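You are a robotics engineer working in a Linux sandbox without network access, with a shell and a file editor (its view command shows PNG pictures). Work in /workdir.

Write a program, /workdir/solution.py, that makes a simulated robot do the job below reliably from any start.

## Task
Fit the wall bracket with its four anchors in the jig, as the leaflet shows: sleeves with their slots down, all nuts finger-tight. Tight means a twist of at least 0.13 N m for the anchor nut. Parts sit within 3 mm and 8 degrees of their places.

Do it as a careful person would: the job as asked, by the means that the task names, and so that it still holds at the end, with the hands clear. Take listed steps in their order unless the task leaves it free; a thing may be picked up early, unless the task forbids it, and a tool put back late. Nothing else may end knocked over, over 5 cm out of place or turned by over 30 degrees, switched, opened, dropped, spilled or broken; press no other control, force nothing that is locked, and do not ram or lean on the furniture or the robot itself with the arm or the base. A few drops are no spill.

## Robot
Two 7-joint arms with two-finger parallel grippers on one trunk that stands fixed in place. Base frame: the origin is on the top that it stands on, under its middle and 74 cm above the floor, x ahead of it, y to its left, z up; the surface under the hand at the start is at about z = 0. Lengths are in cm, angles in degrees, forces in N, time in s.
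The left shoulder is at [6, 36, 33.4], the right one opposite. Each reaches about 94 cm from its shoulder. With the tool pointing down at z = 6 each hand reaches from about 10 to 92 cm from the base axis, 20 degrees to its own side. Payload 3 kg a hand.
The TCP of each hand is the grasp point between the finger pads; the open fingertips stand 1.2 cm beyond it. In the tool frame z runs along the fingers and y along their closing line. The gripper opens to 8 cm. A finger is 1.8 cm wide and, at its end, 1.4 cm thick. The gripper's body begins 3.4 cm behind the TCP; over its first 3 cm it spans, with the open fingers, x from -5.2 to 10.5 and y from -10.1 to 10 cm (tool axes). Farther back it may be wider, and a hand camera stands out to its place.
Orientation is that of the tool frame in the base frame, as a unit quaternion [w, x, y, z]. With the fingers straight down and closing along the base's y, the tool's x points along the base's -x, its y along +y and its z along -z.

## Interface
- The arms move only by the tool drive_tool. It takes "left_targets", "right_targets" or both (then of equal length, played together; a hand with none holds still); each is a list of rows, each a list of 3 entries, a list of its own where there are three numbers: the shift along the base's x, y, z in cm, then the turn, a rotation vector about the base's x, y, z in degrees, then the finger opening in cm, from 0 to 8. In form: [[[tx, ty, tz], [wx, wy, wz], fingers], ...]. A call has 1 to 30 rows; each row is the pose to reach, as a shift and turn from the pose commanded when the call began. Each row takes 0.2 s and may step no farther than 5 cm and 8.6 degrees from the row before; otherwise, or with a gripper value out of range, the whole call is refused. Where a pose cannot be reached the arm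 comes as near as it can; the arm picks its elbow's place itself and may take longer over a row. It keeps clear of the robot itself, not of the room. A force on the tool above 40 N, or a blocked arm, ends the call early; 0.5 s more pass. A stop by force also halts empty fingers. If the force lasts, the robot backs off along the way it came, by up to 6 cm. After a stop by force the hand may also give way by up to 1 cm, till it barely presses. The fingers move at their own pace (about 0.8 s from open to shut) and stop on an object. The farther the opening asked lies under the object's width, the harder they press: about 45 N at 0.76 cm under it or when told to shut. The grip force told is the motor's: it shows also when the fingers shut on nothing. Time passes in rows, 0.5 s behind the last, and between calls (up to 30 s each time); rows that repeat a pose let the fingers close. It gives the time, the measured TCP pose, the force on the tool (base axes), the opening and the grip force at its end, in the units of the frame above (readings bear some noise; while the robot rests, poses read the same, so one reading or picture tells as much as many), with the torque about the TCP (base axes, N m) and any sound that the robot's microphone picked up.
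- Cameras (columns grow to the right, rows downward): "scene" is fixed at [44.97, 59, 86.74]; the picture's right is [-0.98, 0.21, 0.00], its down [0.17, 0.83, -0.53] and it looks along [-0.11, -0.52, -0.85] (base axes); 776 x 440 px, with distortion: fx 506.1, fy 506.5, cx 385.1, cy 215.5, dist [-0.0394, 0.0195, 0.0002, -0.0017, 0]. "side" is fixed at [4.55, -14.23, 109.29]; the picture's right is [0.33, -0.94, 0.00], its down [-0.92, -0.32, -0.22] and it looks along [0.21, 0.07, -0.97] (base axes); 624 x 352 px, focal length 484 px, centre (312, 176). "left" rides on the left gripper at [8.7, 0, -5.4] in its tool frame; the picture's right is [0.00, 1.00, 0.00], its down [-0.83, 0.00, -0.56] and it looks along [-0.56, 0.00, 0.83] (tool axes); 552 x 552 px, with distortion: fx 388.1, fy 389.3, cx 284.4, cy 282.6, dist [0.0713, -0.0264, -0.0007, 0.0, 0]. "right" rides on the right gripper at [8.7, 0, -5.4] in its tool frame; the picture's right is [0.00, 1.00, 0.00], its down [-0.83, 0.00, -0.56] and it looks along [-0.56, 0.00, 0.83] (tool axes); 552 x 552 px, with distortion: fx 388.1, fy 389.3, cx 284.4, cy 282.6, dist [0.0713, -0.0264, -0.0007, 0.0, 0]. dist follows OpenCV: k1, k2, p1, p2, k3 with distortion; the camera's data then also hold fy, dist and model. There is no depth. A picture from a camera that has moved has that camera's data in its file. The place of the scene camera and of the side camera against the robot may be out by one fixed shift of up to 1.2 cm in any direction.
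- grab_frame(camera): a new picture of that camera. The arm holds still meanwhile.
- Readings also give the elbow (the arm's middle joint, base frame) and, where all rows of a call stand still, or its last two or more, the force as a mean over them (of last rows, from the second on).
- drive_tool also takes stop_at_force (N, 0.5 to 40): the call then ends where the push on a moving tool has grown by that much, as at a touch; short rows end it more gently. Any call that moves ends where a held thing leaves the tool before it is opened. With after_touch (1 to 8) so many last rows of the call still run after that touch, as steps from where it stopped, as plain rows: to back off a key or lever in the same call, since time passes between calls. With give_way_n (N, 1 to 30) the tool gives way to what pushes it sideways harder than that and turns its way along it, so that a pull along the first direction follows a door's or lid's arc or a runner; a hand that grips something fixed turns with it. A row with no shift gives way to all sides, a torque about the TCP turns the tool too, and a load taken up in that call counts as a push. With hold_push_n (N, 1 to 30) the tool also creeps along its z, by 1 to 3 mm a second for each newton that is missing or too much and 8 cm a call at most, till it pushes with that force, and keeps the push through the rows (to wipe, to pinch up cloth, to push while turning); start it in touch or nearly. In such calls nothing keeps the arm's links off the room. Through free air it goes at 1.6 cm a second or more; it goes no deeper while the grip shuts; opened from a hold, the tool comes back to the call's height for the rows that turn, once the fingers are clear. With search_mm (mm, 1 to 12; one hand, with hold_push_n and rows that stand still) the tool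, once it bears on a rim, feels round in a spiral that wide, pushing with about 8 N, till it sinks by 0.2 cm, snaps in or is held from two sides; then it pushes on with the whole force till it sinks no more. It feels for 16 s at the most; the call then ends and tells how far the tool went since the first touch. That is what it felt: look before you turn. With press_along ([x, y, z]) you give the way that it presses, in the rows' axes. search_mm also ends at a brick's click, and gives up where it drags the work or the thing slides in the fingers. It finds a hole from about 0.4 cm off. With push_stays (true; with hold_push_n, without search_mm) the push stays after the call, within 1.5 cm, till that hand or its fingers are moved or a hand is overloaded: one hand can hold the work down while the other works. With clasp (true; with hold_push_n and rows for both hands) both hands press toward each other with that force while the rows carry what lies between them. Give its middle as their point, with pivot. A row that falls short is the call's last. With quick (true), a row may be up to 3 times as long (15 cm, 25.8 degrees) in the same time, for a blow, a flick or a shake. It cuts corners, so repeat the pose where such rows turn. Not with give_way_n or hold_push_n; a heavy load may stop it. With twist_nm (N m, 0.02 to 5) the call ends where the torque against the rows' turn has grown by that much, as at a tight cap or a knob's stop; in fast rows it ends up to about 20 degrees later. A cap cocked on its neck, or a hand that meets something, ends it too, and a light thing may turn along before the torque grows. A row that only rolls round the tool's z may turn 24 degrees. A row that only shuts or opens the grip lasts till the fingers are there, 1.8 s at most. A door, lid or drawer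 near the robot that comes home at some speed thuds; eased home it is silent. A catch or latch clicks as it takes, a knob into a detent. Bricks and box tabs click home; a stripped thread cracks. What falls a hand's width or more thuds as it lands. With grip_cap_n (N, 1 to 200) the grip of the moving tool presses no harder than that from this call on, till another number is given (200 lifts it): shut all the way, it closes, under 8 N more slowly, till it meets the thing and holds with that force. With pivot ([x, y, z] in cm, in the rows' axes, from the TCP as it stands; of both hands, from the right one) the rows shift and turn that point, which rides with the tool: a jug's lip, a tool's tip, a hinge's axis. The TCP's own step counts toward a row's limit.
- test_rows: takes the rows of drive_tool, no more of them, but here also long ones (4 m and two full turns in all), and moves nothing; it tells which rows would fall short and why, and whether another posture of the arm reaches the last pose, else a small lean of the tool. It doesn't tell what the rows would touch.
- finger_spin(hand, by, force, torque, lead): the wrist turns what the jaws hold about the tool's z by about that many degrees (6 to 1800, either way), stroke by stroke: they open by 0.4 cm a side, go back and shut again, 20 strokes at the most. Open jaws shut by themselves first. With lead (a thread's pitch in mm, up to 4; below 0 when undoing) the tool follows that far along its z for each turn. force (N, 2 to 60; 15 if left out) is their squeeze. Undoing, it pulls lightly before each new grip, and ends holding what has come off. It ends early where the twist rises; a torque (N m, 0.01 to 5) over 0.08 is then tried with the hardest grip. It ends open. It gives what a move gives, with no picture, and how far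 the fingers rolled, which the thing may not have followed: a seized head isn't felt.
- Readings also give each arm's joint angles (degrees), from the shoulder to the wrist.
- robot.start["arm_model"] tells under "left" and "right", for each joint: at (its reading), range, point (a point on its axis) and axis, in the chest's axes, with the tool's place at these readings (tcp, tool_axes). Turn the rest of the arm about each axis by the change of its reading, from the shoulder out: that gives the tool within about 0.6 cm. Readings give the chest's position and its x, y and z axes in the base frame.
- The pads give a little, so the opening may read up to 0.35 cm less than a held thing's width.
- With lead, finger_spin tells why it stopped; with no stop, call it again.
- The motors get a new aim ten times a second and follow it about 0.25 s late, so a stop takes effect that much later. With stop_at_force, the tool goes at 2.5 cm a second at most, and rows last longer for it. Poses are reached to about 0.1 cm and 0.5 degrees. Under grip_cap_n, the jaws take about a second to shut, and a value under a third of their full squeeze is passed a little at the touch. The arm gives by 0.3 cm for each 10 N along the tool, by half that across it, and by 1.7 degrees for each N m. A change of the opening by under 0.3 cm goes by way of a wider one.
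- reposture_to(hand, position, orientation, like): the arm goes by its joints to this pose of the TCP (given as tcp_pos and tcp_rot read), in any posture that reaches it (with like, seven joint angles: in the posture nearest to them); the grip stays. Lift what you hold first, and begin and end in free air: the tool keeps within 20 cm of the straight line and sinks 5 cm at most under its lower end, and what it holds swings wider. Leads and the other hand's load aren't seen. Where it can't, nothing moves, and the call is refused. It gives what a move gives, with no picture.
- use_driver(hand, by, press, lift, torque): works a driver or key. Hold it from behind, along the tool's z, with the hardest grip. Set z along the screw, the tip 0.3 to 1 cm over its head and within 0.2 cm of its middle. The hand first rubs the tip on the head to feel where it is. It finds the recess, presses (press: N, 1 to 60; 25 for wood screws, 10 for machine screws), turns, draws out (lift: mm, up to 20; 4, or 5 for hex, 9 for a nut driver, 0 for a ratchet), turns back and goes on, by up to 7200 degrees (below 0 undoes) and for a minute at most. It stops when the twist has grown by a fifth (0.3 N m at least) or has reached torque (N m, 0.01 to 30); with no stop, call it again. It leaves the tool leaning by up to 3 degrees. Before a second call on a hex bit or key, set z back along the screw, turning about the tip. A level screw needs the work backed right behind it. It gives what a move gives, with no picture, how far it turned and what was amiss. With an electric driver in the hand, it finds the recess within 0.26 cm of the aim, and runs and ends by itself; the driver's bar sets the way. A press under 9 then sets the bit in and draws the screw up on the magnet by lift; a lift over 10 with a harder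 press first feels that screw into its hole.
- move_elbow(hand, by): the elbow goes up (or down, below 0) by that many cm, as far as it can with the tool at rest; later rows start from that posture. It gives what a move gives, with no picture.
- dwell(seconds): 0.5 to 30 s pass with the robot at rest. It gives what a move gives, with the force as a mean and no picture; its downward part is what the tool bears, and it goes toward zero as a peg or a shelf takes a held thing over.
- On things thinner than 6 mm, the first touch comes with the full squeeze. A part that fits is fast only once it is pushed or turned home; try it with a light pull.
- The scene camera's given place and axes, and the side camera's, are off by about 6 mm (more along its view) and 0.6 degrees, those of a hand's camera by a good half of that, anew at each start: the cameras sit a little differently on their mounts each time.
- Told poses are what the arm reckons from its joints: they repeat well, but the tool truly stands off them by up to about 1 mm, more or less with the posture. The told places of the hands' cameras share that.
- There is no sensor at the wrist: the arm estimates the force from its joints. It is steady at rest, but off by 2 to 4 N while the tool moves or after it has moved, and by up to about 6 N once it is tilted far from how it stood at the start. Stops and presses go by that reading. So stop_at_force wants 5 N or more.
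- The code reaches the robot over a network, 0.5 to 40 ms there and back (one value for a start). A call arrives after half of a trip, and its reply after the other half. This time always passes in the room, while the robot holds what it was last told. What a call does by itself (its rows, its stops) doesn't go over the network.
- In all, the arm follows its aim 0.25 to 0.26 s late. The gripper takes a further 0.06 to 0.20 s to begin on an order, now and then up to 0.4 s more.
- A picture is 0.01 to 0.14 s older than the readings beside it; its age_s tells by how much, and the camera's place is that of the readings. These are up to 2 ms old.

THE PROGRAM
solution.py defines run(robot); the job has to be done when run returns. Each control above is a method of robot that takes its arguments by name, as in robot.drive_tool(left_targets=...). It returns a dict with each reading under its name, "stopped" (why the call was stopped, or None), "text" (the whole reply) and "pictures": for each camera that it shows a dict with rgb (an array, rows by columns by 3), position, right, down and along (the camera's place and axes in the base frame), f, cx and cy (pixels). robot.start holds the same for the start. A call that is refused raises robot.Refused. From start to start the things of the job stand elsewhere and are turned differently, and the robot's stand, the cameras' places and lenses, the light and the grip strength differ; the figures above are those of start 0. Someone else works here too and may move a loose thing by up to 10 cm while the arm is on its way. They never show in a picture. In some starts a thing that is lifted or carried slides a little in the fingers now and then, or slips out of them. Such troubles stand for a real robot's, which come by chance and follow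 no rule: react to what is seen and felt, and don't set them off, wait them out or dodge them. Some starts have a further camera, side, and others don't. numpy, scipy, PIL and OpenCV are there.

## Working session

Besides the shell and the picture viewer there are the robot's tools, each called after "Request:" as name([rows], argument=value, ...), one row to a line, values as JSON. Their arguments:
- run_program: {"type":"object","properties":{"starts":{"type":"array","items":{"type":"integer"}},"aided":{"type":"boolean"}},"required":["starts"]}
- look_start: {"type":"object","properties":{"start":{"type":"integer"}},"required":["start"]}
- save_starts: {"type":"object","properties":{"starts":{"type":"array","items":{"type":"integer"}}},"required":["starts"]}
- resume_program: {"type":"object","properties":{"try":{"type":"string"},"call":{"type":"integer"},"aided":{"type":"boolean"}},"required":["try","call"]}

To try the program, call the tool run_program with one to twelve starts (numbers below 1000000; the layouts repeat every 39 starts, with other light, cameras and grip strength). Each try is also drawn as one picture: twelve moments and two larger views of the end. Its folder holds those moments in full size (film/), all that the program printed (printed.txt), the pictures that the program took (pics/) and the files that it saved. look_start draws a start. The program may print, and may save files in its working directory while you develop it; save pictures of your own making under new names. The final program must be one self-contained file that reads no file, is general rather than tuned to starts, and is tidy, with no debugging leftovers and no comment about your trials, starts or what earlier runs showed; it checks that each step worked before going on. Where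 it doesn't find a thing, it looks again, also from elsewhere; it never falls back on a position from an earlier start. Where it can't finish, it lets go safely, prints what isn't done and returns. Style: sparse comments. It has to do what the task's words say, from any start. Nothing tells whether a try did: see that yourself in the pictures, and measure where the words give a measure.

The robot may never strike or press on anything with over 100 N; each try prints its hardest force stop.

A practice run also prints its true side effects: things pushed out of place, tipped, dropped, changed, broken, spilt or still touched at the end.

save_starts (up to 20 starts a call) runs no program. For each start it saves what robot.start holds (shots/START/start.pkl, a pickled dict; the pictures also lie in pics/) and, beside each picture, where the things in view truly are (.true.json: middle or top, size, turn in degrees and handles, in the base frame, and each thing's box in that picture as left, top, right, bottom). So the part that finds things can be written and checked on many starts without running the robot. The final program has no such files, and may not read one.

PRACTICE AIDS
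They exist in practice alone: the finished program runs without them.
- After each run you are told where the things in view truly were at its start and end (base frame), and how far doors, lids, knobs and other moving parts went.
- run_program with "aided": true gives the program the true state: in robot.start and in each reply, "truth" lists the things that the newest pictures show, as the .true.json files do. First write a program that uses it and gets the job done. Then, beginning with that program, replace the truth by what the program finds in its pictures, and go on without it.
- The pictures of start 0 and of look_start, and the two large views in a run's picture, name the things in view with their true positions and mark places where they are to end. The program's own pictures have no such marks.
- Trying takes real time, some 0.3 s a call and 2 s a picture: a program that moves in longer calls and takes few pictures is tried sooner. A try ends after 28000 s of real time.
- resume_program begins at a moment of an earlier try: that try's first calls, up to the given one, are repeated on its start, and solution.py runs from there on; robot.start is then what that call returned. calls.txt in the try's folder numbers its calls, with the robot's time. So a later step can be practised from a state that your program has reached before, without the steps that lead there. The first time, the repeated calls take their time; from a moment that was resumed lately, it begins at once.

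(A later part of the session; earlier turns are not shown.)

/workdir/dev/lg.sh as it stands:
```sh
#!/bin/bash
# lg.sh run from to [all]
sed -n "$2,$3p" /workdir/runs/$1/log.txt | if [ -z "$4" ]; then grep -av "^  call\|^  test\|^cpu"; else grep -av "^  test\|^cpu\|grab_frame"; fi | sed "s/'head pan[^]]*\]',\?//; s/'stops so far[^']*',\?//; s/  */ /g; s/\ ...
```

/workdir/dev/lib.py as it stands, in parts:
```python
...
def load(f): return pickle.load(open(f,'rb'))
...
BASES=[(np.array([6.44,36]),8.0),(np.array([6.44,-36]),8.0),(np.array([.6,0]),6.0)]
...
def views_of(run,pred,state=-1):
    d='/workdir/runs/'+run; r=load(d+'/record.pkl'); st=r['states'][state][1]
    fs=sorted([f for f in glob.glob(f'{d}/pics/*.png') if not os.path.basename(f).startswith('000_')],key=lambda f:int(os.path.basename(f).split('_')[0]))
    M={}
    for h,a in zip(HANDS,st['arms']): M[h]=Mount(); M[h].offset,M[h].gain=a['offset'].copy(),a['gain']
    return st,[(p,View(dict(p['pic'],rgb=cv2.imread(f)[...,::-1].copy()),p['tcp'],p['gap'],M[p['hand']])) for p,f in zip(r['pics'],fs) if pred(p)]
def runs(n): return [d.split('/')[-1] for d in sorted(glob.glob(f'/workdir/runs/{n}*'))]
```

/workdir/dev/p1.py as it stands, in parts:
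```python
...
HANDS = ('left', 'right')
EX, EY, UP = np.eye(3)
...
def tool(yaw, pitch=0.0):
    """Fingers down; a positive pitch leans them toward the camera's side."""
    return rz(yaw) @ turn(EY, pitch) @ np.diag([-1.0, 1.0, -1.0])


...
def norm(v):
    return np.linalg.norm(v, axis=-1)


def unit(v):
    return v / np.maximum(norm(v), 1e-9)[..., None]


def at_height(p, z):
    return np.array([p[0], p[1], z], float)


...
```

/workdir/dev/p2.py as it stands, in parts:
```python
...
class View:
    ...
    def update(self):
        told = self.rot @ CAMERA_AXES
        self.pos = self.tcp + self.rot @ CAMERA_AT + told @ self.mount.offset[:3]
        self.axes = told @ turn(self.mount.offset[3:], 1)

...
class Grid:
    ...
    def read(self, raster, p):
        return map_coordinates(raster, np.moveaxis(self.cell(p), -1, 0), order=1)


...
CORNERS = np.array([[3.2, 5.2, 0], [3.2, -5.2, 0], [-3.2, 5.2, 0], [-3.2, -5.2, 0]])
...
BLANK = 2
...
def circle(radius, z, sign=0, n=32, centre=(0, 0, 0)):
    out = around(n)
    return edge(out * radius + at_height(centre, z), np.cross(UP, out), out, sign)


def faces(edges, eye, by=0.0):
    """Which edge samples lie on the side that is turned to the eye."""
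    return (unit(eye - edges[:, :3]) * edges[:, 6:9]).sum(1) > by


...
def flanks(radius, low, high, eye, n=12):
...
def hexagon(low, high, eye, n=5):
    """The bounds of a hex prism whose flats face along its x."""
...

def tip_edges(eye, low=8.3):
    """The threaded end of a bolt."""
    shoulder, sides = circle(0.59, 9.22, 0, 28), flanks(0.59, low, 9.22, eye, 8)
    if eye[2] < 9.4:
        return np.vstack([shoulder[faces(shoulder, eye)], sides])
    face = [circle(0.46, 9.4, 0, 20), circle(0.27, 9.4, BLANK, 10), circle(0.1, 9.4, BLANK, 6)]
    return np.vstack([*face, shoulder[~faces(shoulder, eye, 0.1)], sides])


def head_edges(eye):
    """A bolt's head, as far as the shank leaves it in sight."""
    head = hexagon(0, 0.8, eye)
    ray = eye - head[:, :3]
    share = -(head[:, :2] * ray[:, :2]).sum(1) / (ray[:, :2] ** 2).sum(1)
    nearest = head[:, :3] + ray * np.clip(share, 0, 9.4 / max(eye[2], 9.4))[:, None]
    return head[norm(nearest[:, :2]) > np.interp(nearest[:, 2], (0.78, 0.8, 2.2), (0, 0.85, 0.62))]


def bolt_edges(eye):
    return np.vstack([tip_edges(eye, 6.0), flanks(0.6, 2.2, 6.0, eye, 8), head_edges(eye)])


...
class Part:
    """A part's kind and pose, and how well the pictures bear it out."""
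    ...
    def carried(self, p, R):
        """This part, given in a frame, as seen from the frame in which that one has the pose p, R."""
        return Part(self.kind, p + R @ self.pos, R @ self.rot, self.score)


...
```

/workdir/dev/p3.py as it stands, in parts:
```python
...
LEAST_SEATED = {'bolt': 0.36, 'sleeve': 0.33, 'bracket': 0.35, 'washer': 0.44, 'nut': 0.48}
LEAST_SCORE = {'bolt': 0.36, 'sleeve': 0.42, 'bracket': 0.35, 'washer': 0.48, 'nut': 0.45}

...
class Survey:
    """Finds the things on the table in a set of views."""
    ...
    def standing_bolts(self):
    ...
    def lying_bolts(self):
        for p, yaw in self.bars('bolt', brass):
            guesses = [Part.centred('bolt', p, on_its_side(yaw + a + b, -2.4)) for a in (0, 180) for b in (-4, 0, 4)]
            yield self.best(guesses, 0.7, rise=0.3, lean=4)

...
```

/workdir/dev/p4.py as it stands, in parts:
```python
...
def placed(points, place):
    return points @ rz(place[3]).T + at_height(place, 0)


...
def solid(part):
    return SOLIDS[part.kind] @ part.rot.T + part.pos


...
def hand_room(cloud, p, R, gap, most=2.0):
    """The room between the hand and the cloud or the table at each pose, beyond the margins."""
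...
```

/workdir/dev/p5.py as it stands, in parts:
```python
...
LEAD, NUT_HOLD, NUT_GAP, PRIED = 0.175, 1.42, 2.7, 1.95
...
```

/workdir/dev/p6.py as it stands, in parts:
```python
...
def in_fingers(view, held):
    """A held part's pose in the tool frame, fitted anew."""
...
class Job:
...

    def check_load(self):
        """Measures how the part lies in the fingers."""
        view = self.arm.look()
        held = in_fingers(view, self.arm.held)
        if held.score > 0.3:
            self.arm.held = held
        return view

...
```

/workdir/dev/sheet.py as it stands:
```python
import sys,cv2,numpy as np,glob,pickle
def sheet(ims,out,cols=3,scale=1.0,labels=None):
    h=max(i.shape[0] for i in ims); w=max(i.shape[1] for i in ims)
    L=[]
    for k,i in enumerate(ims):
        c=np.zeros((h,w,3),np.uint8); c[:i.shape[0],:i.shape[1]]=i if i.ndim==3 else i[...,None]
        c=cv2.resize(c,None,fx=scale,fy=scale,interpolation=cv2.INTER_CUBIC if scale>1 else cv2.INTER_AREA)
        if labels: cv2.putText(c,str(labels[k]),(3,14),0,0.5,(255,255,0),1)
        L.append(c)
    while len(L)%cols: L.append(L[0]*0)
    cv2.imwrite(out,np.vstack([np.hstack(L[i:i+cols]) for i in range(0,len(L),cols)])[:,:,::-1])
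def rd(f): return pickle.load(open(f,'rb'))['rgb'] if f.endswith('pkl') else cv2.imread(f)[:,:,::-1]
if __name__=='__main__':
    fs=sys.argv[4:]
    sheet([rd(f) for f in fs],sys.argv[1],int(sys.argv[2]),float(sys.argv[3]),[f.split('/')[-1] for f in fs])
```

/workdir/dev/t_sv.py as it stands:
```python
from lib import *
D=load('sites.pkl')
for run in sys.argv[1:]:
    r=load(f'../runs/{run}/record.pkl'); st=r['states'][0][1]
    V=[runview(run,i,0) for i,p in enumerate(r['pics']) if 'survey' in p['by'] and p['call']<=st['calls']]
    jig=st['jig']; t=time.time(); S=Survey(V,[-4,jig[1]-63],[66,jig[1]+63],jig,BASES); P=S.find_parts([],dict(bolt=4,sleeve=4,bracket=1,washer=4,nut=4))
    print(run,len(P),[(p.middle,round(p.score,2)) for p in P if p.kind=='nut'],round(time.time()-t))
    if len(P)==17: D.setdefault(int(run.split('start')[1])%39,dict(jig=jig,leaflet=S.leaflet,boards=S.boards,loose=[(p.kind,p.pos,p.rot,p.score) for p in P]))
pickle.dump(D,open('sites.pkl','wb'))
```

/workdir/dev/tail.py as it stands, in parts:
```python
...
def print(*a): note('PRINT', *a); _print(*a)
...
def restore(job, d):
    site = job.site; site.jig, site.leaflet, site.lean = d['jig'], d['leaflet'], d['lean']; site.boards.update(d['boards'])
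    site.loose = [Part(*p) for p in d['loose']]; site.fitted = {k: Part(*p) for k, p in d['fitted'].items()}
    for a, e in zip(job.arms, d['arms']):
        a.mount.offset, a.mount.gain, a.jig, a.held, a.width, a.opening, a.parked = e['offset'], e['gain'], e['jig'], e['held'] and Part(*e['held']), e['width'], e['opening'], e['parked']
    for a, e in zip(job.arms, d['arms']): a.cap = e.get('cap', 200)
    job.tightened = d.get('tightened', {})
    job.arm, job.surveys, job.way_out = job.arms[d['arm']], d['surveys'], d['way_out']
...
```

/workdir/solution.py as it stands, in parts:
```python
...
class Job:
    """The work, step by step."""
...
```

```bash
cd /workdir/dev; cat > t_hb.py <<'E'
from lib import *
import lib; lib.VERBOSE=False
src=open('p2.py').read(); a=src.index('def head_edges'); b=src.index('def bolt_edges'); exec(src[a:b].replace('hexagon(0, 0.8','hexagon(%s, 0.8'%sys.argv[1]),lib.__dict__)
E={}
for run in runs('018'):
    st,V=views_of(run,lambda p:p['by'][-1]=='check_load' and p['held'] and p['by'][-2]=='line_up' and p['held'][0] in('bolt',)); last=None
    for M in {id(v.mount):v.mount for p,v in V}.values(): M.offset[1]+=.06
    for p,v in V:
        v.update(); jig=st['arms'][HANDS.index(p['hand'])]['jig']; S=placed(CORNERS,jig); c=norm(S[:,:2]-p['tcp'][:2]).argmin(); kind=p['held'][0]
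        if (kind,c,p['hand'])==last: continue
        last=(kind,c,p['hand']); pr=Part(*p['held'])
        h=lib.in_fingers(v,pr); w=h.carried(v.tcp,v.rot); w0=pr.carried(v.tcp,v.rot)
        T=[t for t in p['truth'] if kind in t['name'] and norm(np.array(t['centre'])-w.middle)<1.5]
        X=unit(at_height(v.rot[:,0],0)); F=np.array([X,np.cross(UP,X),UP]).T; pitch=round(np.degrees(np.arcsin(v.rot[2,0]))/20)*20
        if T and norm(w0.middle-T[0]['centre'])<.45:
            foot=np.array(T[0]['centre'])-4.7*UP; E.setdefault(pitch,[]).append([*((w.pos-foot)@F),h.score,*((w0.pos-foot)@F)[:2]])
for k in sorted(E): print(sys.argv[1],k,len(E[k]),np.median(E[k],0),np.std(E[k],0))
E
python3 t_hb.py 0 > /tmp/o1 & python3 t_hb.py 0.15 > /tmp/o2; wait; cat /tmp/o1 /tmp/o2; sed -i 's/V=\[runview.*/st,V=views_of(run,lambda p:"survey" in p["by"] and p["call"]<=st["calls"],0); V=[v for p,v in V]\n    for M in {id(v.mount):v.mount for v in V}.values(): M.offset[1]+=.06*(run<"019")\n    for v in V: v.update()/; s/print(run,len(P).*/print(run,len(P),{k:round(min([p.score for p in P if p.kind==k]+[1]),2) for k in KINDS},[p for p in P if p.tilt>3 or p.kind=="nut" and min(abs(p.pos[2]-np.array([0,1.2])))>.12],round(time.time()-t))/' t_sv.py; python3 t_sv.py $(ls ../runs | grep ^018)
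```

```text
0 -20 8 [-0.06 -0.02  0.08  0.35  0.   -0.01] [0.42 0.03 0.14 0.11 0.04 0.03]
0 0 22 [-0.15  0.01 -0.05  0.37  0.05  0.02] [0.05 0.05 0.05 0.03 0.09 0.08]
0 20 9 [-0.05 -0.04 -0.04  0.5   0.05 -0.01] [0.07 0.04 0.05 0.05 0.06 0.06]
0 40 4 [ 0.01 -0.02 -0.01  0.47  0.07  0.02] [0.02 0.11 0.05 0.01 0.02 0.08]
0.15 -20 8 [ 0.08 -0.01  0.06  0.32  0.   -0.01] [0.15 0.03 0.12 0.07 0.04 0.03]
0.15 0 22 [-0.05  0.02 -0.03  0.4   0.05  0.02] [0.05 0.05 0.05 0.03 0.09 0.08]
0.15 20 9 [-0.04 -0.04 -0.05  0.52  0.05 -0.01] [0.06 0.04 0.05 0.04 0.06 0.06]
0.15 40 4 [-0.01 -0.02 -0.02  0.49  0.07  0.02] [0.05 0.1  0.04 0.02 0.02 0.08]
018_start218 17 {'bolt': np.float64(0.47), 'sleeve': np.float64(0.62), 'bracket': np.float64(0.57), 'washer': np.float64(0.71), 'nut': np.float64(0.75)} [<nut [ 8.53 -8.79  0.36] y34 t0 s0.81>] 7
018_start219 17 {'bolt': np.float64(0.54), 'sleeve': np.float64(0.6), 'bracket': np.float64(0.65), 'washer': np.float64(0.66), 'nut': np.float64(0.71)} [] 6
018_start220 17 {'bolt': np.float64(0.48), 'sleeve': np.float64(0.56), 'bracket': np.float64(0.58), 'washer': np.float64(0.84), 'nut': np.float64(0.68)} [] 6
018_start221 17 {'bolt': np.float64(0.46), 'sleeve': np.float64(0.59), 'bracket': np.float64(0.58), 'washer': np.float64(0.66), 'nut': np.float64(0.71)} [<sleeve [29.16 36.86  0.84] y171 t90 s0.59>] 7
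018_start222 17 {'bolt': np.float64(0.58), 'sleeve': np.float64(0.56), 'bracket': np.float64(0.63), 'washer': np.float64(0.77), 'nut': np.float64(0.74)} [] 6
018_start223 17 {'bolt': np.float64(0.46), 'sleeve': np.float64(0.6), 'bracket': np.float64(0.48), 'washer': np.float64(0.62), 'nut': np.float64(0.66)} [<nut [16.23 23.95  0.28] y44 t0 s0.73>] 8
018_start224 17 {'bolt': np.float64(0.5), 'sleeve': np.float64(0.62), 'bracket': np.float64(0.62), 'washer': np.float64(0.63), 'nut': np.float64(0.72)} [] 7
018_start225 17 {'bolt': np.float64(0.64), 'sleeve': np.float64(0.64), 'bracket': np.float64(0.55), 'washer': np.float64(0.64), 'nut': np.float64(0.73)} [] 10
018_start226 17 {'bolt': np.float64(0.4), 'sleeve': np.float64(0.55), 'bracket': np.float64(0.58), 'washer': np.float64(0.64), 'nut': np.float64(0.65)} [] 9
018_start251 17 {'bolt': np.float64(0.41), 'sleeve': np.float64(0.62), 'bracket': np.float64(0.55), 'washer': np.float64(0.64), 'nut': np.float64(0.77)} [] 7
018_start252 17 {'bolt': np.float64(0.39), 'sleeve': np.float64(0.62), 'bracket': np.float64(0.59), 'washer': np.float64(0.67), 'nut': np.float64(0.64)} [] 7
018_start256 16 {'bolt': np.float64(0.48), 'sleeve': np.float64(0.63), 'bracket': np.float64(0.6), 'washer': np.float64(0.76), 'nut': np.float64(0.77)} [<nut [ 6.97 19.54  0.36] y35 t0 s0.81>] 8
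```

```bash
cd /workdir/dev; python3 - <<'E'
s=open('p2.py').read()
a=s.index('def tip_edges'); b=s.index('def head_edges')
s=s[:a]+'''def tip_edges(eye, low=8.3):
    """The threaded end of a bolt."""
    shoulder, sides, ray = circle(0.59, 9.22, 0, 28), flanks(0.59, low, 9.22, eye, 8), eye - 9.4 * UP
    if ray[2] < 0:
        return np.vstack([shoulder[faces(shoulder, eye)], sides])
    plain = [circle(0.25, 9.4, BLANK, 10), circle(0.1, 9.4, BLANK, 6)] if norm(ray) < min(24, 1.6 * ray[2]) else []
    return np.vstack([circle(0.46, 9.4, 0, 20), shoulder[~faces(shoulder, eye, 0.1)], sides, *plain])


'''+s[b:]
s=s.replace("head = hexagon(0, 0.8, eye)","head = hexagon(0.15, 0.8, eye)")
open('p2.py','w').write(s)
E
python3 t_hb.py 0.15 > /tmp/o2 & python3 t_sv.py 018_start256 018_start252 018_start226 018_start251 | sed 's/np.float64//g'; wait; cat /tmp/o2; grep -a "^survey" ../runs/018_start256/log.txt | head -1 | tr '<' '\n' | cut -c1-70 | head -20
```

```text
018_start256 16 {'bolt': (0.48), 'sleeve': (0.63), 'bracket': (0.6), 'washer': (0.76), 'nut': (0.77)} [<nut [ 6.97 19.54  0.36] y35 t0 s0.81>] 11
018_start252 17 {'bolt': (0.41), 'sleeve': (0.62), 'bracket': (0.59), 'washer': (0.67), 'nut': (0.64)} [] 9
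018_start226 17 {'bolt': (0.42), 'sleeve': (0.55), 'bracket': (0.58), 'washer': (0.64), 'nut': (0.65)} [] 10
018_start251 17 {'bolt': (0.42), 'sleeve': (0.62), 'bracket': (0.55), 'washer': (0.64), 'nut': (0.77)} [] 11
0.15 -20 8 [ 0.02 -0.01 -0.01  0.49  0.   -0.01] [0.12 0.02 0.14 0.03 0.04 0.03]
0.15 0 22 [-0.04  0.02 -0.02  0.44  0.05  0.02] [0.06 0.05 0.07 0.03 0.09 0.08]
0.15 20 9 [-0.04 -0.04 -0.05  0.52  0.05 -0.01] [0.06 0.04 0.05 0.04 0.06 0.06]
0.15 40 4 [-0.01 -0.02 -0.02  0.49  0.07  0.02] [0.05 0.1  0.04 0.02 0.02 0.08]
survey [56.17 21.98  0.    0.  ] {'washers': array([ 15.92,  -8.48,  -
bolt [21.31 48.37  5.82] y-0 t0 s0.56> 
bolt [19.71 33.44  5.83] y0 t0 s0.52> 
bolt [20.73 43.42  5.88] y0 t0 s0.48> 
bolt [20.2  38.42  5.9 ] y0 t0 s0.39> 
bracket [ 40.51 -16.54   2.19] y127 t0 s0.60> 
sleeve [14.51 15.46  2.88] y-0 t0 s0.76> 
sleeve [28.39 57.5   2.9 ] y-0 t0 s0.72> 
sleeve [38.79 54.96  2.94] y-0 t0 s0.67> 
sleeve [41.83 24.51  3.01] y-0 t0 s0.62> 
washer [ 17.7  -11.63   2.01] y0 t0 s0.86> 
washer [ 16.27 -16.42   2.01] y0 t0 s0.85> 
nut [ 6.92 19.54  0.36] y43 t0 s0.80> 
nut [38.13 12.1   0.48] y51 t0 s0.79> 
nut [38.19  1.77  0.46] y26 t0 s0.77> 
nut [ 27.6  -25.72   0.43] y25 t0 s0.77> 
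washer [20.57 -2.    2.04] y0 t0 s0.76> 
washer [19.12 -6.81  1.97] y0 t0 s0.76>
```

```bash
cd /workdir/dev; cat > t.py <<'E'
from lib import *
import lib; lib.VERBOSE=False
for run in runs('018')[int(sys.argv[1])::2]:
    st,V=views_of(run,lambda p:'survey' in p['by']); jig=st['jig']
    for M in {id(v.mount):v.mount for p,v in V}.values(): M.offset[1]+=.06
    groups=[[]]
    for p,v in V:
        v.update()
        if groups[-1] and p['call']-groups[-1][-1][0]['call']>15: groups.append([])
        groups[-1].append((p,v))
    for g in groups[:3]:
        S=Survey([v for p,v in g],[-4,jig[1]-63],[66,jig[1]+63],jig,BASES); T=[t for p,v in g for t in p['truth'] if 'bolt' in t['name']]
        out=[]
        for b in list(S.standing_bolts())+list(S.lying_bolts()):
            e=min(norm(np.array(t['centre'])-b.middle) for t in T); out.append('%s%.2f'%('' if e<.4 else 'X(%.1f,%s)'%(e,'L' if b.lying else 'S'),b.score))
        print(run[-3:],len(g),*out)
E
python3 t.py 0 > /tmp/o1 & python3 t.py 1 > /tmp/o2; wait; cat /tmp/o1 /tmp/o2
```

```text
218 14 0.51 0.66 0.50 0.55
220 14 0.49 0.54 0.50 0.53
222 14 0.66 0.63 0.69 0.69
224 14 0.50 0.57 0.57 0.55
224 14 0.68 0.60 0.64 X(4.4,S)0.45 0.53
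224 14 0.66 0.61 0.62 0.56
226 14 0.45 0.42 0.51 0.49
226 14 0.66 0.66 0.71 0.68
226 14
252 14 0.45 0.50 0.41 0.50
252 14 0.69 0.62 0.57 0.63
219 14 0.60 0.58 0.56 0.55
221 14 0.65 0.73 0.48 0.46
221 14 0.65 0.64 0.63 0.69
221 14 0.64
223 28 0.49 0.47 0.41 0.55
223 14 0.51 0.49 0.47 0.70
223 14 0.68 0.46 0.55 0.57
225 28 0.70 0.75 0.67 0.74
225 14 0.63
225 14 0.55 0.40 0.34
251 14 0.48 0.54 0.42 0.56
251 14 0.57 0.51 0.51 0.52 X(38.7,S)0.39
251 14
256 14 0.35 0.50 0.56 0.48
256 14 0.52 0.67 0.73 0.74
256 14 0.47 X(1.1,S)0.34
```

```bash
cd /workdir/dev; sed -i "s/LEAST_SCORE = {'bolt': 0.36/LEAST_SCORE = {'bolt': 0.32/" p3.py; F='s/bracket \[[^]]*\] y[-0-9]* t[0-9]* //; s/sleeve \[[^]]* 5.8\] y[-0-9]* t[0-9]* \?//g; s/bolt \[[^]]* 5.9\] y[-0-9]* t0 \?//g; s/\] \[[-0-9., ]*\] \[[-0-9. ]*\] #/] #/; s/ \[[-0-9., ]*\] \[[-0-9. ]*\] #/ #/; s/grid.*//'; W=400 ./lg.sh 018_start223 1046 1064 all | grep -av "^ tip" | sed "$F" | cut -c1-200; echo; W=400 ./lg.sh 018_start225 1005 1031 all | grep -av "^ tip" | sed "$F" | cut -c1-200;  echo; W=400 ./lg.sh 018_start225 1195 1289 all | grep -av "^ tip" | sed "$F" | cut -c1-170 | awk 'NR<34 || NR>82'
```

```text
left rp 973.6 [28.88 12.68 20.37] 2.45 20.0 #686 
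left dr 974.6 [28.85 12.71 17.01] 2.45 20.2 #687 
 TRUTH washer [28.8, 12.7, 16.0] y-97 t0
 in fingers washer [-0.07 0.02 0.07 -0. 1.47 -0. ] 0.64 
left dr 976.2 [28.82 12.84 16.89] 2.45 20.1 #689 
 TRUTH washer [28.8, 12.8, 15.9] y-117 t1
 in fingers washer [-0.06 0. 0.04 -0.03 -0.38 -0. ] 0.67 
left dr 977.2 [28.9 12.92 16.87] 2.45 19.7 #691 
left dr 978.5 [28.81 13.07 12.26] 0.0 15.4 #692 ['stopped in row 3 (left hand): the held thing left the tool
PRINT Trying again: a washer slipped out of the fingers
left dr 979.6 [28.81 13.08 12.26] 3.39 0.0 #693 
left dr 980.9 [28.79 13.05 16.89] 3.39 0.0 #694 
left dr 983.8 [36.21 15.15 21. ] 3.39 0.1 #695 

right dr 947.4 [44.61 -41.95 2.03] 3.28 0.1 #649 
right dr 948.9 [44.53 -41.95 1.37] 3.28 0.0 #650 
right dr 950.0 [44.54 -41.95 1.32] 1.85 26.6 #651 
right dr 952.2 [44.54 -41.98 17.07] 1.85 26.8 #652 
right dr 953.1 [44.57 -41.94 20.58] 1.85 26.8 #653 
right rp 959.1 [35.36 -17.27 20.52] 1.85 27.5 #654 
right dr 960.1 [35.26 -17.26 17.11] 1.85 27.1 #655 
 TRUTH washer [35.1, -17.2, 9.3] y-64 t0 nut [35.2, -17.3, 16.3] y0 t0
 in fingers nut [0.04 0. -0.1 0.06 1.51 0.23] 0.59 
right dr 961.8 [35.33 -17.2 16.96] 1.85 26.6 #657 
 TRUTH washer [35.1, -17.2, 9.3] y-64 t0 nut [35.3, -17.3, 16.2] y20 t2
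 in fingers nut [-0.02 0.01 0.02 0.11 -2.83 0.49] 0.6 
right dr 963.5 [35.23 -17.13 17.01] 1.85 26.9 #659 
 TRUTH washer [35.1, -17.2, 9.3] y-64 t0 nut [35.2, -17.2, 16.2] y-1 t2
 in fingers nut [-0.03 0.02 0.05 0.06 3.85 0.7 ] 0.55 
right dr 965.1 [35.29 -17.11 16.94] 1.85 27.0 #661 
 TRUTH washer [35.1, -17.2, 9.3] y-64 t0 nut [35.2, -17.2, 16.1] y18 t2
 in fingers nut [-0.01 -0.01 -0.02 0.01 -3.99 -0.35] 0.63 
PRINT Trying again: a nut keeps shifting in the fingers

left dr 1150.8 [17.76 -8.16 17.1 ] 2.11 27.2 #776 
left dr 1153.2 [28.84 -6.98 17.17] 2.11 27.5 #777 
 TRUTH washer [28.9, -6.9, 9.3] y34 t0
 in fingers nut [-0.04 -0.01 0.04 -0.02 0.8 -1.64] 0.58 
left dr 1154.3 [28.62 -6.96 17.23] 2.11 27.2 #779 
left dr 1155.4 [28.67 -6.94 12.48] 2.11 27.0 #780 
left dr 1156.3 [28.67 -6.95 12.5 ] 2.11 27.2 #781 
left dr 1158.2 [28.72 -7.01 11.84] 2.11 26.7 #782 ["stopped in row 6 (left hand): touch
 lowered nut 2 short -0.14 off [0.05 -0.04]
left dr 1161.5 [28.82 -7.04 11.73] 2.11 27.1 #783 
 started 290 sank 0.11 of 0.141
CHECKPOINT 40 nut 2783 clock 1161.5
left dr 1162.5 [28.81 -7.04 11.73] 2.71 0.1 #784 
left dr 1165.2 [28.79 -6.99 11.81] 2.71 0.1 #785 
left dr 1166.3 [28.81 -6.97 11.81] 2.18 4.4 #786 
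left dr 1168.8 [28.77 -6.92 11.73] 2.18 4.3 #787 
 stroke 240.0 210.0 False [28.8 -6.96 10.38] 2.18 4.3 [1.2, 1.6, -0.8]
left dr 1169.8 [28.77 -6.92 11.73] 2.68 0.1 #788 
left dr 1172.5 [28.84 -6.99 11.73] 2.68 0.1 #789 
left dr 1173.6 [28.83 -6.96 11.72] 2.15 12.9 #790 
left dr 1176.8 [28.83 -6.98 11.6 ] 2.15 12.9 #791 
 stroke 240.0 270.0 False [28.8 -6.96 10.38] 2.15 12.9 [1.4, 1.0, -1.6]
left dr 1177.7 [28.83 -6.99 11.6 ] 2.74 0.0 #792 
left dr 1180.5 [28.8 -6.98 11.81] 2.74 0.1 #793 
left dr 1181.6 [28.82 -6.95 11.8 ] 2.12 13.1 #794 
left dr 1184.1 [28.81 -6.95 11.75] 2.12 13.4 #795 
 stroke 240.0 210.0 False [28.8 -6.96 10.38] 2.12 13.4 [1.7, 0.0, -0.5]
left dr 1185.1 [28.81 -6.95 11.75] 2.72 0.0 #796 
left dr 1187.8 [28.77 -7. 11.76] 2.72 0.0 #797 
left dr 1188.9 [28.76 -6.95 11.75] 2.12 13.1 #798 
left dr 1192.0 [28.77 -6.96 11.62] 2.12 13.1 #799 
 stroke 240.0 270.0 False [28.8 -6.96 10.38] 2.12 13.1 [1.4, -0.2, -0.1]
left dr 1193.5 [28.77 -6.97 11.62] 2.69 0.1 #800 
left dr 1278.3 [28.73 -7.07 11.46] 2.69 0.0 #840 
left dr 1281.1 [28.79 -6.89 11.57] 2.69 0.0 #841 
left dr 1282.2 [28.8 -6.85 11.51] 2.05 12.4 #842 
left dr 1285.3 [28.88 -6.86 11.42] 1.99 13.0 #843 
 stroke 240.0 210.0 False [28.8 -6.96 10.15] 1.99 13.0 [2.9, 1.4, -0.8]
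left dr 1286.8 [28.78 -6.93 11.42] 2.69 0.1 #844 
left dr 1289.5 [28.89 -6.96 11.64] 2.69 0.0 #845 
left dr 1290.8 [28.79 -6.84 11.52] 1.98 11.7 #846 
left dr 1294.0 [28.88 -7. 11.47] 2.05 13.5 #847 
 stroke 240.0 270.0 False [28.8 -6.96 10.15] 2.05 13.5 [1.3, -0.1, -0.8]
PRINT Trying again: a nut does not come down
```

```bash
cd /workdir/dev; cat > lb.sh <<'E'
#!/bin/bash
# brief log: lb.sh run from to
F='s/bracket \[[^]]* 11.1\] y[-0-9]* t0 \?//; s/sleeve \[[^]]* 5.8\] y[-0-9]* t[0-9]* \?//g; s/bolt \[[^]]* 5.9\] y[-0-9]* t0 \?//g; s/ \[[-0-9., ]*\] \[[-0-9. ]*\] #/ #/; s/grid.*//'
W=400 ./lg.sh $1 $2 $3 all | grep -av "^ tip" | sed "$F" | grep -av "^ TRUTH *$" | cut -c1-${C:-170}
E
chmod +x lb.sh; grep -an "PRINT" ../runs/018_start251/log.txt; for n in $(grep -an "PRINT.*slipped" ../runs/018_start251/log.txt | cut -d: -f1); do ./lb.sh 018_start251 $((n-3)) $((n-1)); echo; done; ./lb.sh 018_start251 1190 1212
```

```text
121:PRINT Trying again: a bolt slipped out of the fingers
793:PRINT Trying again: a nut slipped out of the fingers
975:PRINT Trying again: a nut slipped out of the fingers
1212:PRINT Trying again: a nut is no longer on its bolt
1285:PRINT Trying again: a nut slipped out of the fingers
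1356:PRINT Trying again: a nut slipped out of the fingers
1453:PRINT Trying again: a nut slipped out of the fingers
1774:PRINT done
right dr 169.4 [20.43 25.8 9.78] 2.49 0.0 #99 
right dr 170.7 [20.44 25.8 9.78] 1.1 31.7 #100 
right dr 172.5 [20.42 25.69 21.33] 0.0 25.0 #101 ['stopped in row 7 (right hand): the held thing left the tool

left dr 707.2 [18.65 -20.24 17.14] 1.83 31.9 #502 
left dr 708.1 [18.54 -20.23 20.68] 1.83 31.2 #503 
left rp 711.0 [30.98 -5.19 21.89] 0.0 25.1 #504 ['heard: thud', 'stopped (left hand): the held thing left the tool

left dr 895.0 [43.89 22.12 1.37] 3.25 0.0 #625 
left dr 896.1 [43.87 22.12 1.37] 1.83 32.0 #626 
left dr 898.2 [43.85 22.18 17.14] 0.0 25.2 #627 ['heard: thud']

left dr 1251.0 [14.1 0.81 17.2 ] 1.83 32.4 #846 
left dr 1251.8 [14.08 0.87 20.66] 1.83 32.3 #847 
left rp 1255.8 [24.21 1.37 20.75] 0.0 25.3 #848 ['heard: thud', 'stopped (left hand): the held thing left the tool

right dr 1319.7 [17.73 9.43 1.33] 1.83 32.8 #897 
right dr 1321.8 [17.8 9.44 17.11] 1.86 0.1 #898 ['heard: thud']
right dr 1323.0 [17.84 9.47 20.64] 0.0 25.3 #899 ['stopped in row 1 (right hand): the held thing left the tool

left dr 1413.2 [38.04 -9.93 1.33] 3.25 0.1 #964 
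left dr 1414.3 [38.04 -9.93 1.33] 1.83 31.9 #965 
left dr 1416.5 [37.95 -10. 17.16] 0.0 22.5 #966 ['heard: thud']

right dr 1143.1 [28.98 13.38 11.72] 2.75 0.0 #778 
right dr 1144.4 [28.99 13.36 11.71] 1.86 12.4 #779 
right dr 1147.0 [28.97 13.32 11.61] 1.86 12.4 #780 
 stroke 240.0 210.0 True [28.97 13.32 10.3 ] 1.86 12.4 [-1.0, -0.6, 0.5]
right dr 1147.9 [28.98 13.32 11.6 ] 2.75 0.1 #781 
right dr 1150.8 [28.98 13.3 11.6 ] 2.75 0.0 #782 
right dr 1152.1 [28.96 13.32 11.6 ] 1.86 12.8 #783 
right dr 1155.7 [28.93 13.23 11.47] 2.0 11.2 #784 
 stroke 240.0 270.0 False [28.97 13.32 10.2 ] 2.0 11.2 [-2.4, -3.9, -0.2]
right dr 1157.1 [28.91 13.23 11.47] 2.67 0.1 #785 
right dr 1159.8 [29.03 13.4 11.6 ] 2.67 0.0 #786 
right dr 1161.1 [29.07 13.36 11.59] 1.97 12.4 #787 
right dr 1164.1 [29.15 13.28 11.51] 2.06 14.3 #788 
 stroke 240.0 210.0 False [28.97 13.32 10.2 ] 2.06 14.3 [-0.6, -5.4, 0.1]
right dr 1165.5 [29.16 13.28 11.51] 2.64 0.1 #789 
right dr 1168.2 [28.82 13.47 11.63] 2.64 0.1 #790 
right dr 1169.3 [28.94 13.41 11.63] 2.06 12.4 #791 
right dr 1173.1 [28.88 13.31 11.45] 2.03 12.5 #792 
 stroke 240.0 270.0 False [28.97 13.32 10.2 ] 2.03 12.5 [-0.9, -6.3, 2.6]
right dr 1174.9 [28.87 13.29 11.45] 2.73 0.1 #793 
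right dr 1177.7 [28.98 13.51 11.72] 2.73 0.1 #794 
right dr 1179.6 [29.01 13.49 11.77] 0.0 0.1 #795 
PRINT Trying again: a nut is no longer on its bolt
```

```bash
cd /workdir/dev; grep -an "PRINT" ../runs/018_start221/log.txt ../runs/018_start226/log.txt ../runs/018_start256/log.txt | cut -c18-; ./lb.sh 018_start221 575 607; ./lb.sh 018_start256 180 193; grep -ah "  tight" ../runs/018_start22[12]/log.txt | awk '{printf "%s/%s/%s:%s ", $2,$3,$4,$5}'
```

```text
221/log.txt:394:PRINT Trying again: a sleeve did not go into its place
221/log.txt:607:PRINT Trying again: a sleeve cannot be brought to its place as it is held
221/log.txt:1370:PRINT Trying again: no hand can get at a nut on its bolt
221/log.txt:1422:PRINT Trying again: no hand can get at a nut on its bolt
221/log.txt:1570:PRINT Trying again: no hand can get at a nut on its bolt
221/log.txt:1639:PRINT Trying again: no hand can get at a nut on its bolt
221/log.txt:1693:PRINT Trying again: no hand can get at a nut on its bolt
221/log.txt:1786:PRINT done
226/log.txt:381:PRINT Trying again: a sleeve did not go into its place
226/log.txt:783:PRINT Trying again: a washer did not go into its place
226/log.txt:954:PRINT Trying again: a washer slipped out of the fingers
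226/log.txt:1025:PRINT Trying again: a washer slipped out of the fingers
226/log.txt:1645:PRINT done
256/log.txt:193:PRINT Trying again: a bolt cannot be brought to its place as it is held
256/log.txt:1049:PRINT Trying again: a nut slipped out of the fingers
256/log.txt:1481:PRINT done
 seated? sleeve 2 [-0. 0.01 0.06] 0.49 0.3 -0.1
CHECKPOINT 18 advance sleeve384 clock 548.4
pick right <sleeve [29.06 36.84 0.74] y171 t90 s0.54> yaw -9 pitch 0 cost 4.81 [73.1 51.36 -0. 67.39 -0. 61.24 81.95]
right dr 550.1 [28.82 13.08 17.64] 2.98 0.0 #385 
right rp 552.6 [28.18 37.03 17.66] 2.98 0.0 #386 
right dr 553.5 [28.2 36.91 14.66] 2.98 0.2 #387 
 TRUTH sleeve [29.1, 36.9, 0.8] y-98 t90
 seen <sleeve [29.22 36.81 0.74] y171 t91 s0.47> [0.16 -0.02 -0.01]
right dr 555.1 [28.37 36.91 4.97] 2.98 0.1 #390 
 TRUTH sleeve [29.1, 36.9, 0.8] y-98 t90
 seen <sleeve [29.25 36.85 0.69] y171 t91 s0.45> [0.18 0.01 -0.05]
right dr 556.9 [28.33 37.03 2.32] 2.98 0.0 #392 
right dr 558.4 [28.35 36.98 1.74] 2.98 0.1 #393 
right dr 559.4 [28.35 36.98 1.75] 1.48 45.1 #394 
right dr 561.3 [28.34 36.99 14.81] 1.48 45.8 #395 
right dr 562.0 [28.44 36.98 18.17] 1.48 44.8 #396 
right rp 565.2 [30.81 -11.23 42. ] 1.48 44.4 #397 
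right rp 568.2 [29.27 1.97 21.61] 1.48 44.8 #398 
right dr 569.4 [30.63 -0.68 18.13] 1.48 44.2 #399 
 TRUTH sleeve [30.1, 0.2, 17.2] y-135 t0
 in fingers sleeve [0.17 0.01 -0.08 0. 0.35 -0. ] 0.81 
PRINT Trying again: a sleeve cannot be brought to its place as it is held
 seen <bolt [20.67 43.22 5.88] y0 t0 s0.44> [-0.06 -0.2 0. ]
left dr 227.3 [20.89 43.35 12.33] 2.5 0.2 #139 
left dr 229.6 [20.84 43.32 9.71] 2.5 0.1 #140 
left dr 230.8 [20.84 43.32 9.7 ] 1.09 37.6 #141 
left dr 232.7 [20.87 43.22 21.43] 1.09 38.2 #142 
left dr 233.5 [20.84 43.23 24.91] 1.09 37.9 #143 
left rp 236.1 [23.94 22.97 24.97] 1.09 38.3 #144 
left dr 237.0 [23.9 23.12 21.42] 1.09 37.9 #145 
 TRUTH bolt [23.9, 23.2, 17.6] y-165 t1
 in fingers bolt [-0.03 -0.04 0.12 0.08 -0.35 -16.97] 0.46 
PRINT Trying again: a bolt cannot be brought to its place as it is held
0/14/0:1.98 3/14/0:1.88 3/14/1:2.02 1/14/0:1.94 1/14/1:2.08 2/14/0:1.92 2/14/1:2.08 0/32/0:1.88 0/32/1:2.04 3/32/0:1.88 3/32/1:2.04 1/32/0:1.86 1/32/1:2.02 2/32/0:1.88 2/32/1:2.04 0/14/0:1.99 3/14/0:1.95 3/14/1:2.07 1/14/0:1.95 1/14/1:2.11 2/14/0:1.95 2/14/1:2.11 0/32/0:1.83 0/32/1:1.99 3/32/0:1.83 3/32/1:1.99 1/32/0:1.83 1/32/1:1.99 2/32/0:1.83 2/32/1:1.99 
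```

```bash
cd /workdir/dev; ./lb.sh 018_start251 1148 1190; ./lb.sh 018_start251 1212 1232 | grep -a "TRUTH\|seated"; grep -ah "  started" ../runs/018*/log.txt | awk '{printf "%s:%s ", $2,$4}'; grep -a "^survey" ../runs/018_start251/log.txt | sed -n 5p | sed 's/.*}//'
```

```text
right dr 1083.0 [28.89 13.3 17.13] 2.09 32.0 #746 
right dr 1084.1 [28.94 13.36 12.41] 2.09 32.0 #747 
right dr 1085.0 [28.89 13.26 12.42] 2.09 32.5 #748 
right dr 1085.9 [28.89 13.26 12.41] 2.09 32.0 #749 
right dr 1086.9 [28.93 13.35 12.4 ] 2.09 32.1 #750 
right dr 1088.9 [28.92 13.34 11.8 ] 2.09 31.9 #751 ["stopped in row 6 (right hand): touch
 lowered nut 2 short -0.07 off [0.01 0.04]
right dr 1092.4 [28.96 13.28 11.69] 2.09 31.5 #752 
 started 290 sank 0.11 of 0.141
CHECKPOINT 42 nut 2752 clock 1092.4
right dr 1093.6 [28.97 13.28 11.69] 2.7 0.0 #753 
right dr 1096.3 [28.91 13.35 11.83] 2.7 0.1 #754 
right dr 1097.4 [28.92 13.34 11.82] 2.17 5.5 #755 
right dr 1100.0 [28.99 13.36 11.75] 2.17 5.5 #756 
 stroke 240.0 210.0 False [28.97 13.32 10.43] 2.17 5.5 [-0.8, -1.0, -0.5]
right dr 1101.0 [29. 13.35 11.75] 2.67 0.0 #757 
right dr 1103.7 [28.96 13.32 11.84] 2.67 0.2 #758 
right dr 1104.8 [28.96 13.32 11.84] 2.15 12.9 #759 
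right dr 1107.9 [28.92 13.34 11.77] 2.12 11.7 #760 
 stroke 240.0 270.0 False [28.97 13.32 10.43] 2.12 11.7 [-1.3, -1.9, 2.0]
right dr 1108.8 [28.93 13.33 11.74] 2.73 0.0 #761 
right dr 1111.6 [28.97 13.37 11.85] 2.73 0.1 #762 
right dr 1112.9 [28.99 13.36 11.85] 2.12 11.9 #763 
right dr 1115.4 [28.95 13.31 11.74] 2.12 12.0 #764 
 stroke 240.0 210.0 False [28.97 13.32 10.43] 2.12 12.0 [-1.7, -1.4, 0.6]
right dr 1116.3 [28.95 13.31 11.73] 2.73 0.0 #765 
right dr 1119.1 [29.01 13.33 11.8 ] 2.73 0.0 #766 
right dr 1120.4 [29. 13.36 11.81] 2.12 12.1 #767 
right dr 1123.5 [28.97 13.34 11.73] 2.09 11.5 #768 
 stroke 240.0 270.0 False [28.97 13.32 10.43] 2.09 11.5 [-0.4, -0.1, 1.0]
right dr 1125.0 [28.95 13.35 11.72] 2.7 0.0 #769 
right dr 1127.7 [29.03 13.28 11.85] 2.7 0.1 #770 
right dr 1128.8 [29.03 13.29 11.85] 2.09 13.0 #771 
right dr 1131.4 [28.98 13.28 11.77] 2.09 12.0 #772 
 stroke 240.0 210.0 False [28.97 13.32 10.43] 2.09 12.0 [-0.1, -0.8, 0.3]
right dr 1132.3 [28.99 13.28 11.76] 2.7 0.0 #773 
right dr 1135.0 [28.97 13.35 11.83] 2.7 0.0 #774 
right dr 1136.1 [28.97 13.35 11.83] 2.09 12.0 #775 
right dr 1139.3 [28.94 13.34 11.74] 1.86 12.4 #776 
 stroke 240.0 270.0 True [28.97 13.32 10.43] 1.86 12.4 [-1.9, -0.3, 0.4]
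right dr 1140.4 [28.94 13.34 11.73] 2.75 0.1 #777 
right dr 1143.1 [28.98 13.38 11.72] 2.75 0.0 #778 
 TRUTH washer [35.2, 13.2, 9.3] y-113 t0 
 TRUTH washer [28.8, 13.3, 9.3] y-67 t0 nut [28.8, 13.2, 10.0] y-14 t0
 TRUTH washer [35.3, 2.8, 9.3] y-91 t0 nut [35.2, 2.8, 10.0] y-17 t0
 seated? nut 0 [-0.01 -0.04 0.02] 0.56 0.1 -8.1
 seated? nut 1 [-0.02 0.01 -0.02] 0.59 0.2 -16.0
 seated? nut 2 [-0.01 -0.01 -0. ] 0.69 0.1 -16.3
 seated? nut 3 [0.03 0.03 0.07] 0.35 0.0 -26.0
285.7:0.14 287.2:0.15 286.1:0.02 288.1:-0.01 289.3:0.14 289.2:0.2 290:0.2 285.0:0.16 288.2:0.16 283.0:0.14 290:0.13 287.6:0.12 290:0.18 290:0.14 285.5:0.12 290:0.17 282.1:0.14 287.9:0.13 284.4:0.16 282.9:0.14 288.7:0.13 287.0:0.13 246.5:0.15 290:0.11 287.3:0.14 284.4:0.12 290:0.15 283.5:0.15 290:0.12 283.8:0.1 279.9:0.14 290:0.11 290:0.2 288.5:0.19 290:0.14 290:0.16 286.9:0.17 284.9:0.15 289.6:0.22 281.7:0.15 282.2:0.13  <nut [13.5   0.84  0.48] y33 t0 s0.81>
```

```bash
cd /workdir/dev; cat > t.py <<'E'
from lib import *
import lib; lib.VERBOSE=False
class Rb: pass
for run in ('018_start221','018_start225'):
    r=load(f'../runs/{run}/record.pkl')
    for tag,d in r['states']:
        if tag[0]!='tighten': continue
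        rb=Rb(); rb.start=d['readings']; job=Job(rb); restore(job,d); site=job.site; nut=site.fitted['nut',tag[1]]
        R=np.array([tool(nut.yaw+30+a) for a in range(0,180,60)]); p=np.tile(nut.pos+NUT_HOLD*UP,(3,1))
        print(run[-3:],tag,nut.pos,{k[0]:hand_room(solid(v),p,R,NUT_GAP) for k,v in site.fitted.items() if k[1]==tag[1] and k[0] in('washer','nut') or k[0]=='bracket'})
E
python3 t.py | cut -c1-200 | sed 's/array//g' | head -24
```

```text
221 ('tighten', 0, 14) [35.26 13.13  9.48] {'bracket': ([0.35, 0.06, 0.35]), 'washer': ([0.1, 0.1, 0.1]), 'nut': ([0.18, 0.18, 0.18])}
221 ('tighten', 3, 14) [28.79  2.68  9.46] {'bracket': ([0.33, 0.09, 0.26]), 'washer': ([0.08, 0.08, 0.08]), 'nut': ([0.18, 0.18, 0.18])}
221 ('tighten', 1, 14) [35.24  2.75  9.47] {'bracket': ([ 0.34,  0.34, -0.2 ]), 'washer': ([0.09, 0.09, 0.09]), 'nut': ([0.18, 0.18, 0.18])}
221 ('tighten', 2, 14) [28.8  13.19  9.44] {'bracket': ([-0.16,  0.31,  0.31]), 'washer': ([0.06, 0.06, 0.06]), 'nut': ([0.18, 0.18, 0.18])}
221 ('tighten', 2, 14) [28.88 13.18  9.34] {'bracket': ([-0.17,  0.21,  0.21]), 'washer': ([-0.04, -0.03, -0.04]), 'nut': ([0.18, 0.18, 0.18])}
221 ('tighten', 2, 14) [28.81 13.2   9.46] {'bracket': ([-0.14,  0.33,  0.33]), 'washer': ([0.08, 0.08, 0.08]), 'nut': ([0.18, 0.18, 0.18])}
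221 ('tighten', 0, 32) [35.19 13.15  9.47] {'bracket': ([0.34, 0.11, 0.34]), 'washer': ([0.09, 0.1 , 0.09]), 'nut': ([0.18, 0.18, 0.18])}
221 ('tighten', 3, 32) [28.76  2.75  9.51] {'bracket': ([0.38, 0.38, 0.01]), 'washer': ([0.13, 0.13, 0.13]), 'nut': ([0.18, 0.18, 0.18])}
221 ('tighten', 1, 32) [35.17  2.77  9.44] {'bracket': ([ 0.31,  0.31, -0.09]), 'washer': ([0.06, 0.06, 0.06]), 'nut': ([0.18, 0.18, 0.18])}
221 ('tighten', 1, 32) [35.25  2.73  9.4 ] {'bracket': ([ 0.27,  0.27, -0.03]), 'washer': ([0.02, 0.02, 0.02]), 'nut': ([0.18, 0.18, 0.18])}
221 ('tighten', 2, 32) [28.87 13.19  9.38] {'bracket': ([-0.2 ,  0.25,  0.25]), 'washer': ([-0., -0., -0.]), 'nut': ([0.18, 0.18, 0.18])}
221 ('tighten', 2, 32) [28.79 13.24  9.37] {'bracket': ([-0.2 ,  0.24,  0.24]), 'washer': ([-0.01, -0.01, -0.01]), 'nut': ([0.18, 0.18, 0.18])}
221 ('tighten', 2, 32) [28.86 13.17  9.38] {'bracket': ([-0.2 ,  0.25,  0.25]), 'washer': ([0., 0., 0.]), 'nut': ([0.18, 0.18, 0.18])}
225 ('tighten', 0, 14) [35.18 -6.79  9.35] {'bracket': ([ 0.24, -0.07,  0.24]), 'washer': ([ 0.  , -0.01, -0.01]), 'nut': ([0.18, 0.18, 0.18])}
225 ('tighten', 3, 14) [ 28.88 -17.31   9.43] {'bracket': ([0.32, 0.32, 0.06]), 'washer': ([0.07, 0.07, 0.07]), 'nut': ([0.18, 0.18, 0.18])}
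225 ('tighten', 1, 14) [ 35.18 -17.2    9.27] {'bracket': ([ 0.15,  0.15, -0.2 ]), 'washer': ([-0.1 , -0.07, -0.1 ]), 'nut': ([0.18, 0.18, 0.18])}
225 ('tighten', 1, 14) [ 35.13 -17.19   9.39] {'bracket': ([ 0.28,  0.28, -0.2 ]), 'washer': ([0.03, 0.03, 0.03]), 'nut': ([0.18, 0.18, 0.18])}
225 ('tighten', 2, 14) [28.81 -6.83  9.41] {'bracket': ([-0.2 ,  0.29,  0.29]), 'washer': ([0.04, 0.05, 0.04]), 'nut': ([0.18, 0.18, 0.18])}
225 ('tighten', 0, 32) [35.2  -6.79  9.39] {'bracket': ([ 0.27, -0.  ,  0.27]), 'washer': ([0.02, 0.02, 0.02]), 'nut': ([0.18, 0.18, 0.18])}
225 ('tighten', 3, 32) [ 28.72 -17.2    9.33] {'bracket': ([ 0.22,  0.22, -0.06]), 'washer': ([-0.02, -0.03, -0.03]), 'nut': ([0.18, 0.18, 0.18])}
225 ('tighten', 3, 32) [ 28.77 -17.23   9.35] {'bracket': ([0.23, 0.23, 0.01]), 'washer': ([-0.02, -0.01, -0.02]), 'nut': ([0.18, 0.18, 0.18])}
225 ('tighten', 3, 32) [ 28.74 -17.22   9.3 ] {'bracket': ([ 0.19,  0.19, -0.  ]), 'washer': ([-0.06, -0.05, -0.06]), 'nut': ([0.18, 0.18, 0.17])}
225 ('tighten', 3, 32) [ 28.74 -17.23   9.38] {'bracket': ([0.27, 0.27, 0.03]), 'washer': ([0.02, 0.02, 0.02]), 'nut': ([0.18, 0.18, 0.18])}
225 ('tighten', 1, 32) [ 35.14 -17.14   9.48] {'bracket': ([ 0.36,  0.36, -0.2 ]), 'washer': ([0.11, 0.11, 0.12]), 'nut': ([0.18, 0.18, 0.18])}
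```

```bash
cd /workdir/dev; cat > slips.py <<'E'
import glob,re,sys
for d in sorted(sum([glob.glob('../runs/%s*'%a) for a in sys.argv[1:]],[])):
    try: L=open(d+'/log.txt',errors='ignore').read().split('\n')
    except: continue
    for i,l in enumerate(L):
        if l.startswith('PRINT') and 'slipped' in l:
            k=max(j for j in range(i) if L[j].startswith('pick')); C=[x for x in L[k:i] if x.startswith('  call') and 'grab' not in x]
            def f(x):
                m=re.match(r'\s*call \w+ (\w+) (\S+) \[([^]]*)\] (\S+) (\S+)',x); return m.group(1)[:2],float(m.group(2)),[round(float(v)) for v in m.group(3).split()],float(m.group(4)),float(m.group(5))
            C=[f(x) for x in C]; g=next((j for j,c in enumerate(C) if c[4]>10),0)
            sv=next((x for x in L[i:] if x.startswith('survey')),''); kind=l.split()[4]
            P=[re.sub(r'\s+',' ',p) for p in re.findall(r'<%s ([^>]*)>'%kind,sv)]
            print(d[8:],kind,'dt %.1f'%(C[-1][1]-C[g][1]),'moves',len(C)-1-g,C[-1][0],C[g][2],'->',C[-1][2],[p for p in P if not re.search(r' t[01] ',p)])
E
python3 slips.py 01; grep -a "TRUTH" ../runs/018_start223/log.txt | grep -ao "washer \[29.3[^t]*t[0-9]*" | sort | uniq -c
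```

```text
      3 washer [29.3, 13.5, 10.2] y-72 t47Traceback (most recent call last):
  File "/workdir/dev/slips.py", line 10, in <module>
    C=[f(x) for x in C]; g=next((j for j,c in enumerate(C) if c[4]>10),0)
       ~^^^
  File "/workdir/dev/slips.py", line 9, in f
    m=re.match(r'\s*call \w+ (\w+) (\S+) \[([^]]*)\] (\S+) (\S+)',x); return m.group(1)[:2],float(m.group(2)),[round(float(v)) for v in m.group(3).split()],float(m.group(4)),float(m.group(5))
                                                                                                                                                                              ~~~~~^^^^^^^^^^^^
ValueError: could not convert string to float: '[0.2,'
```

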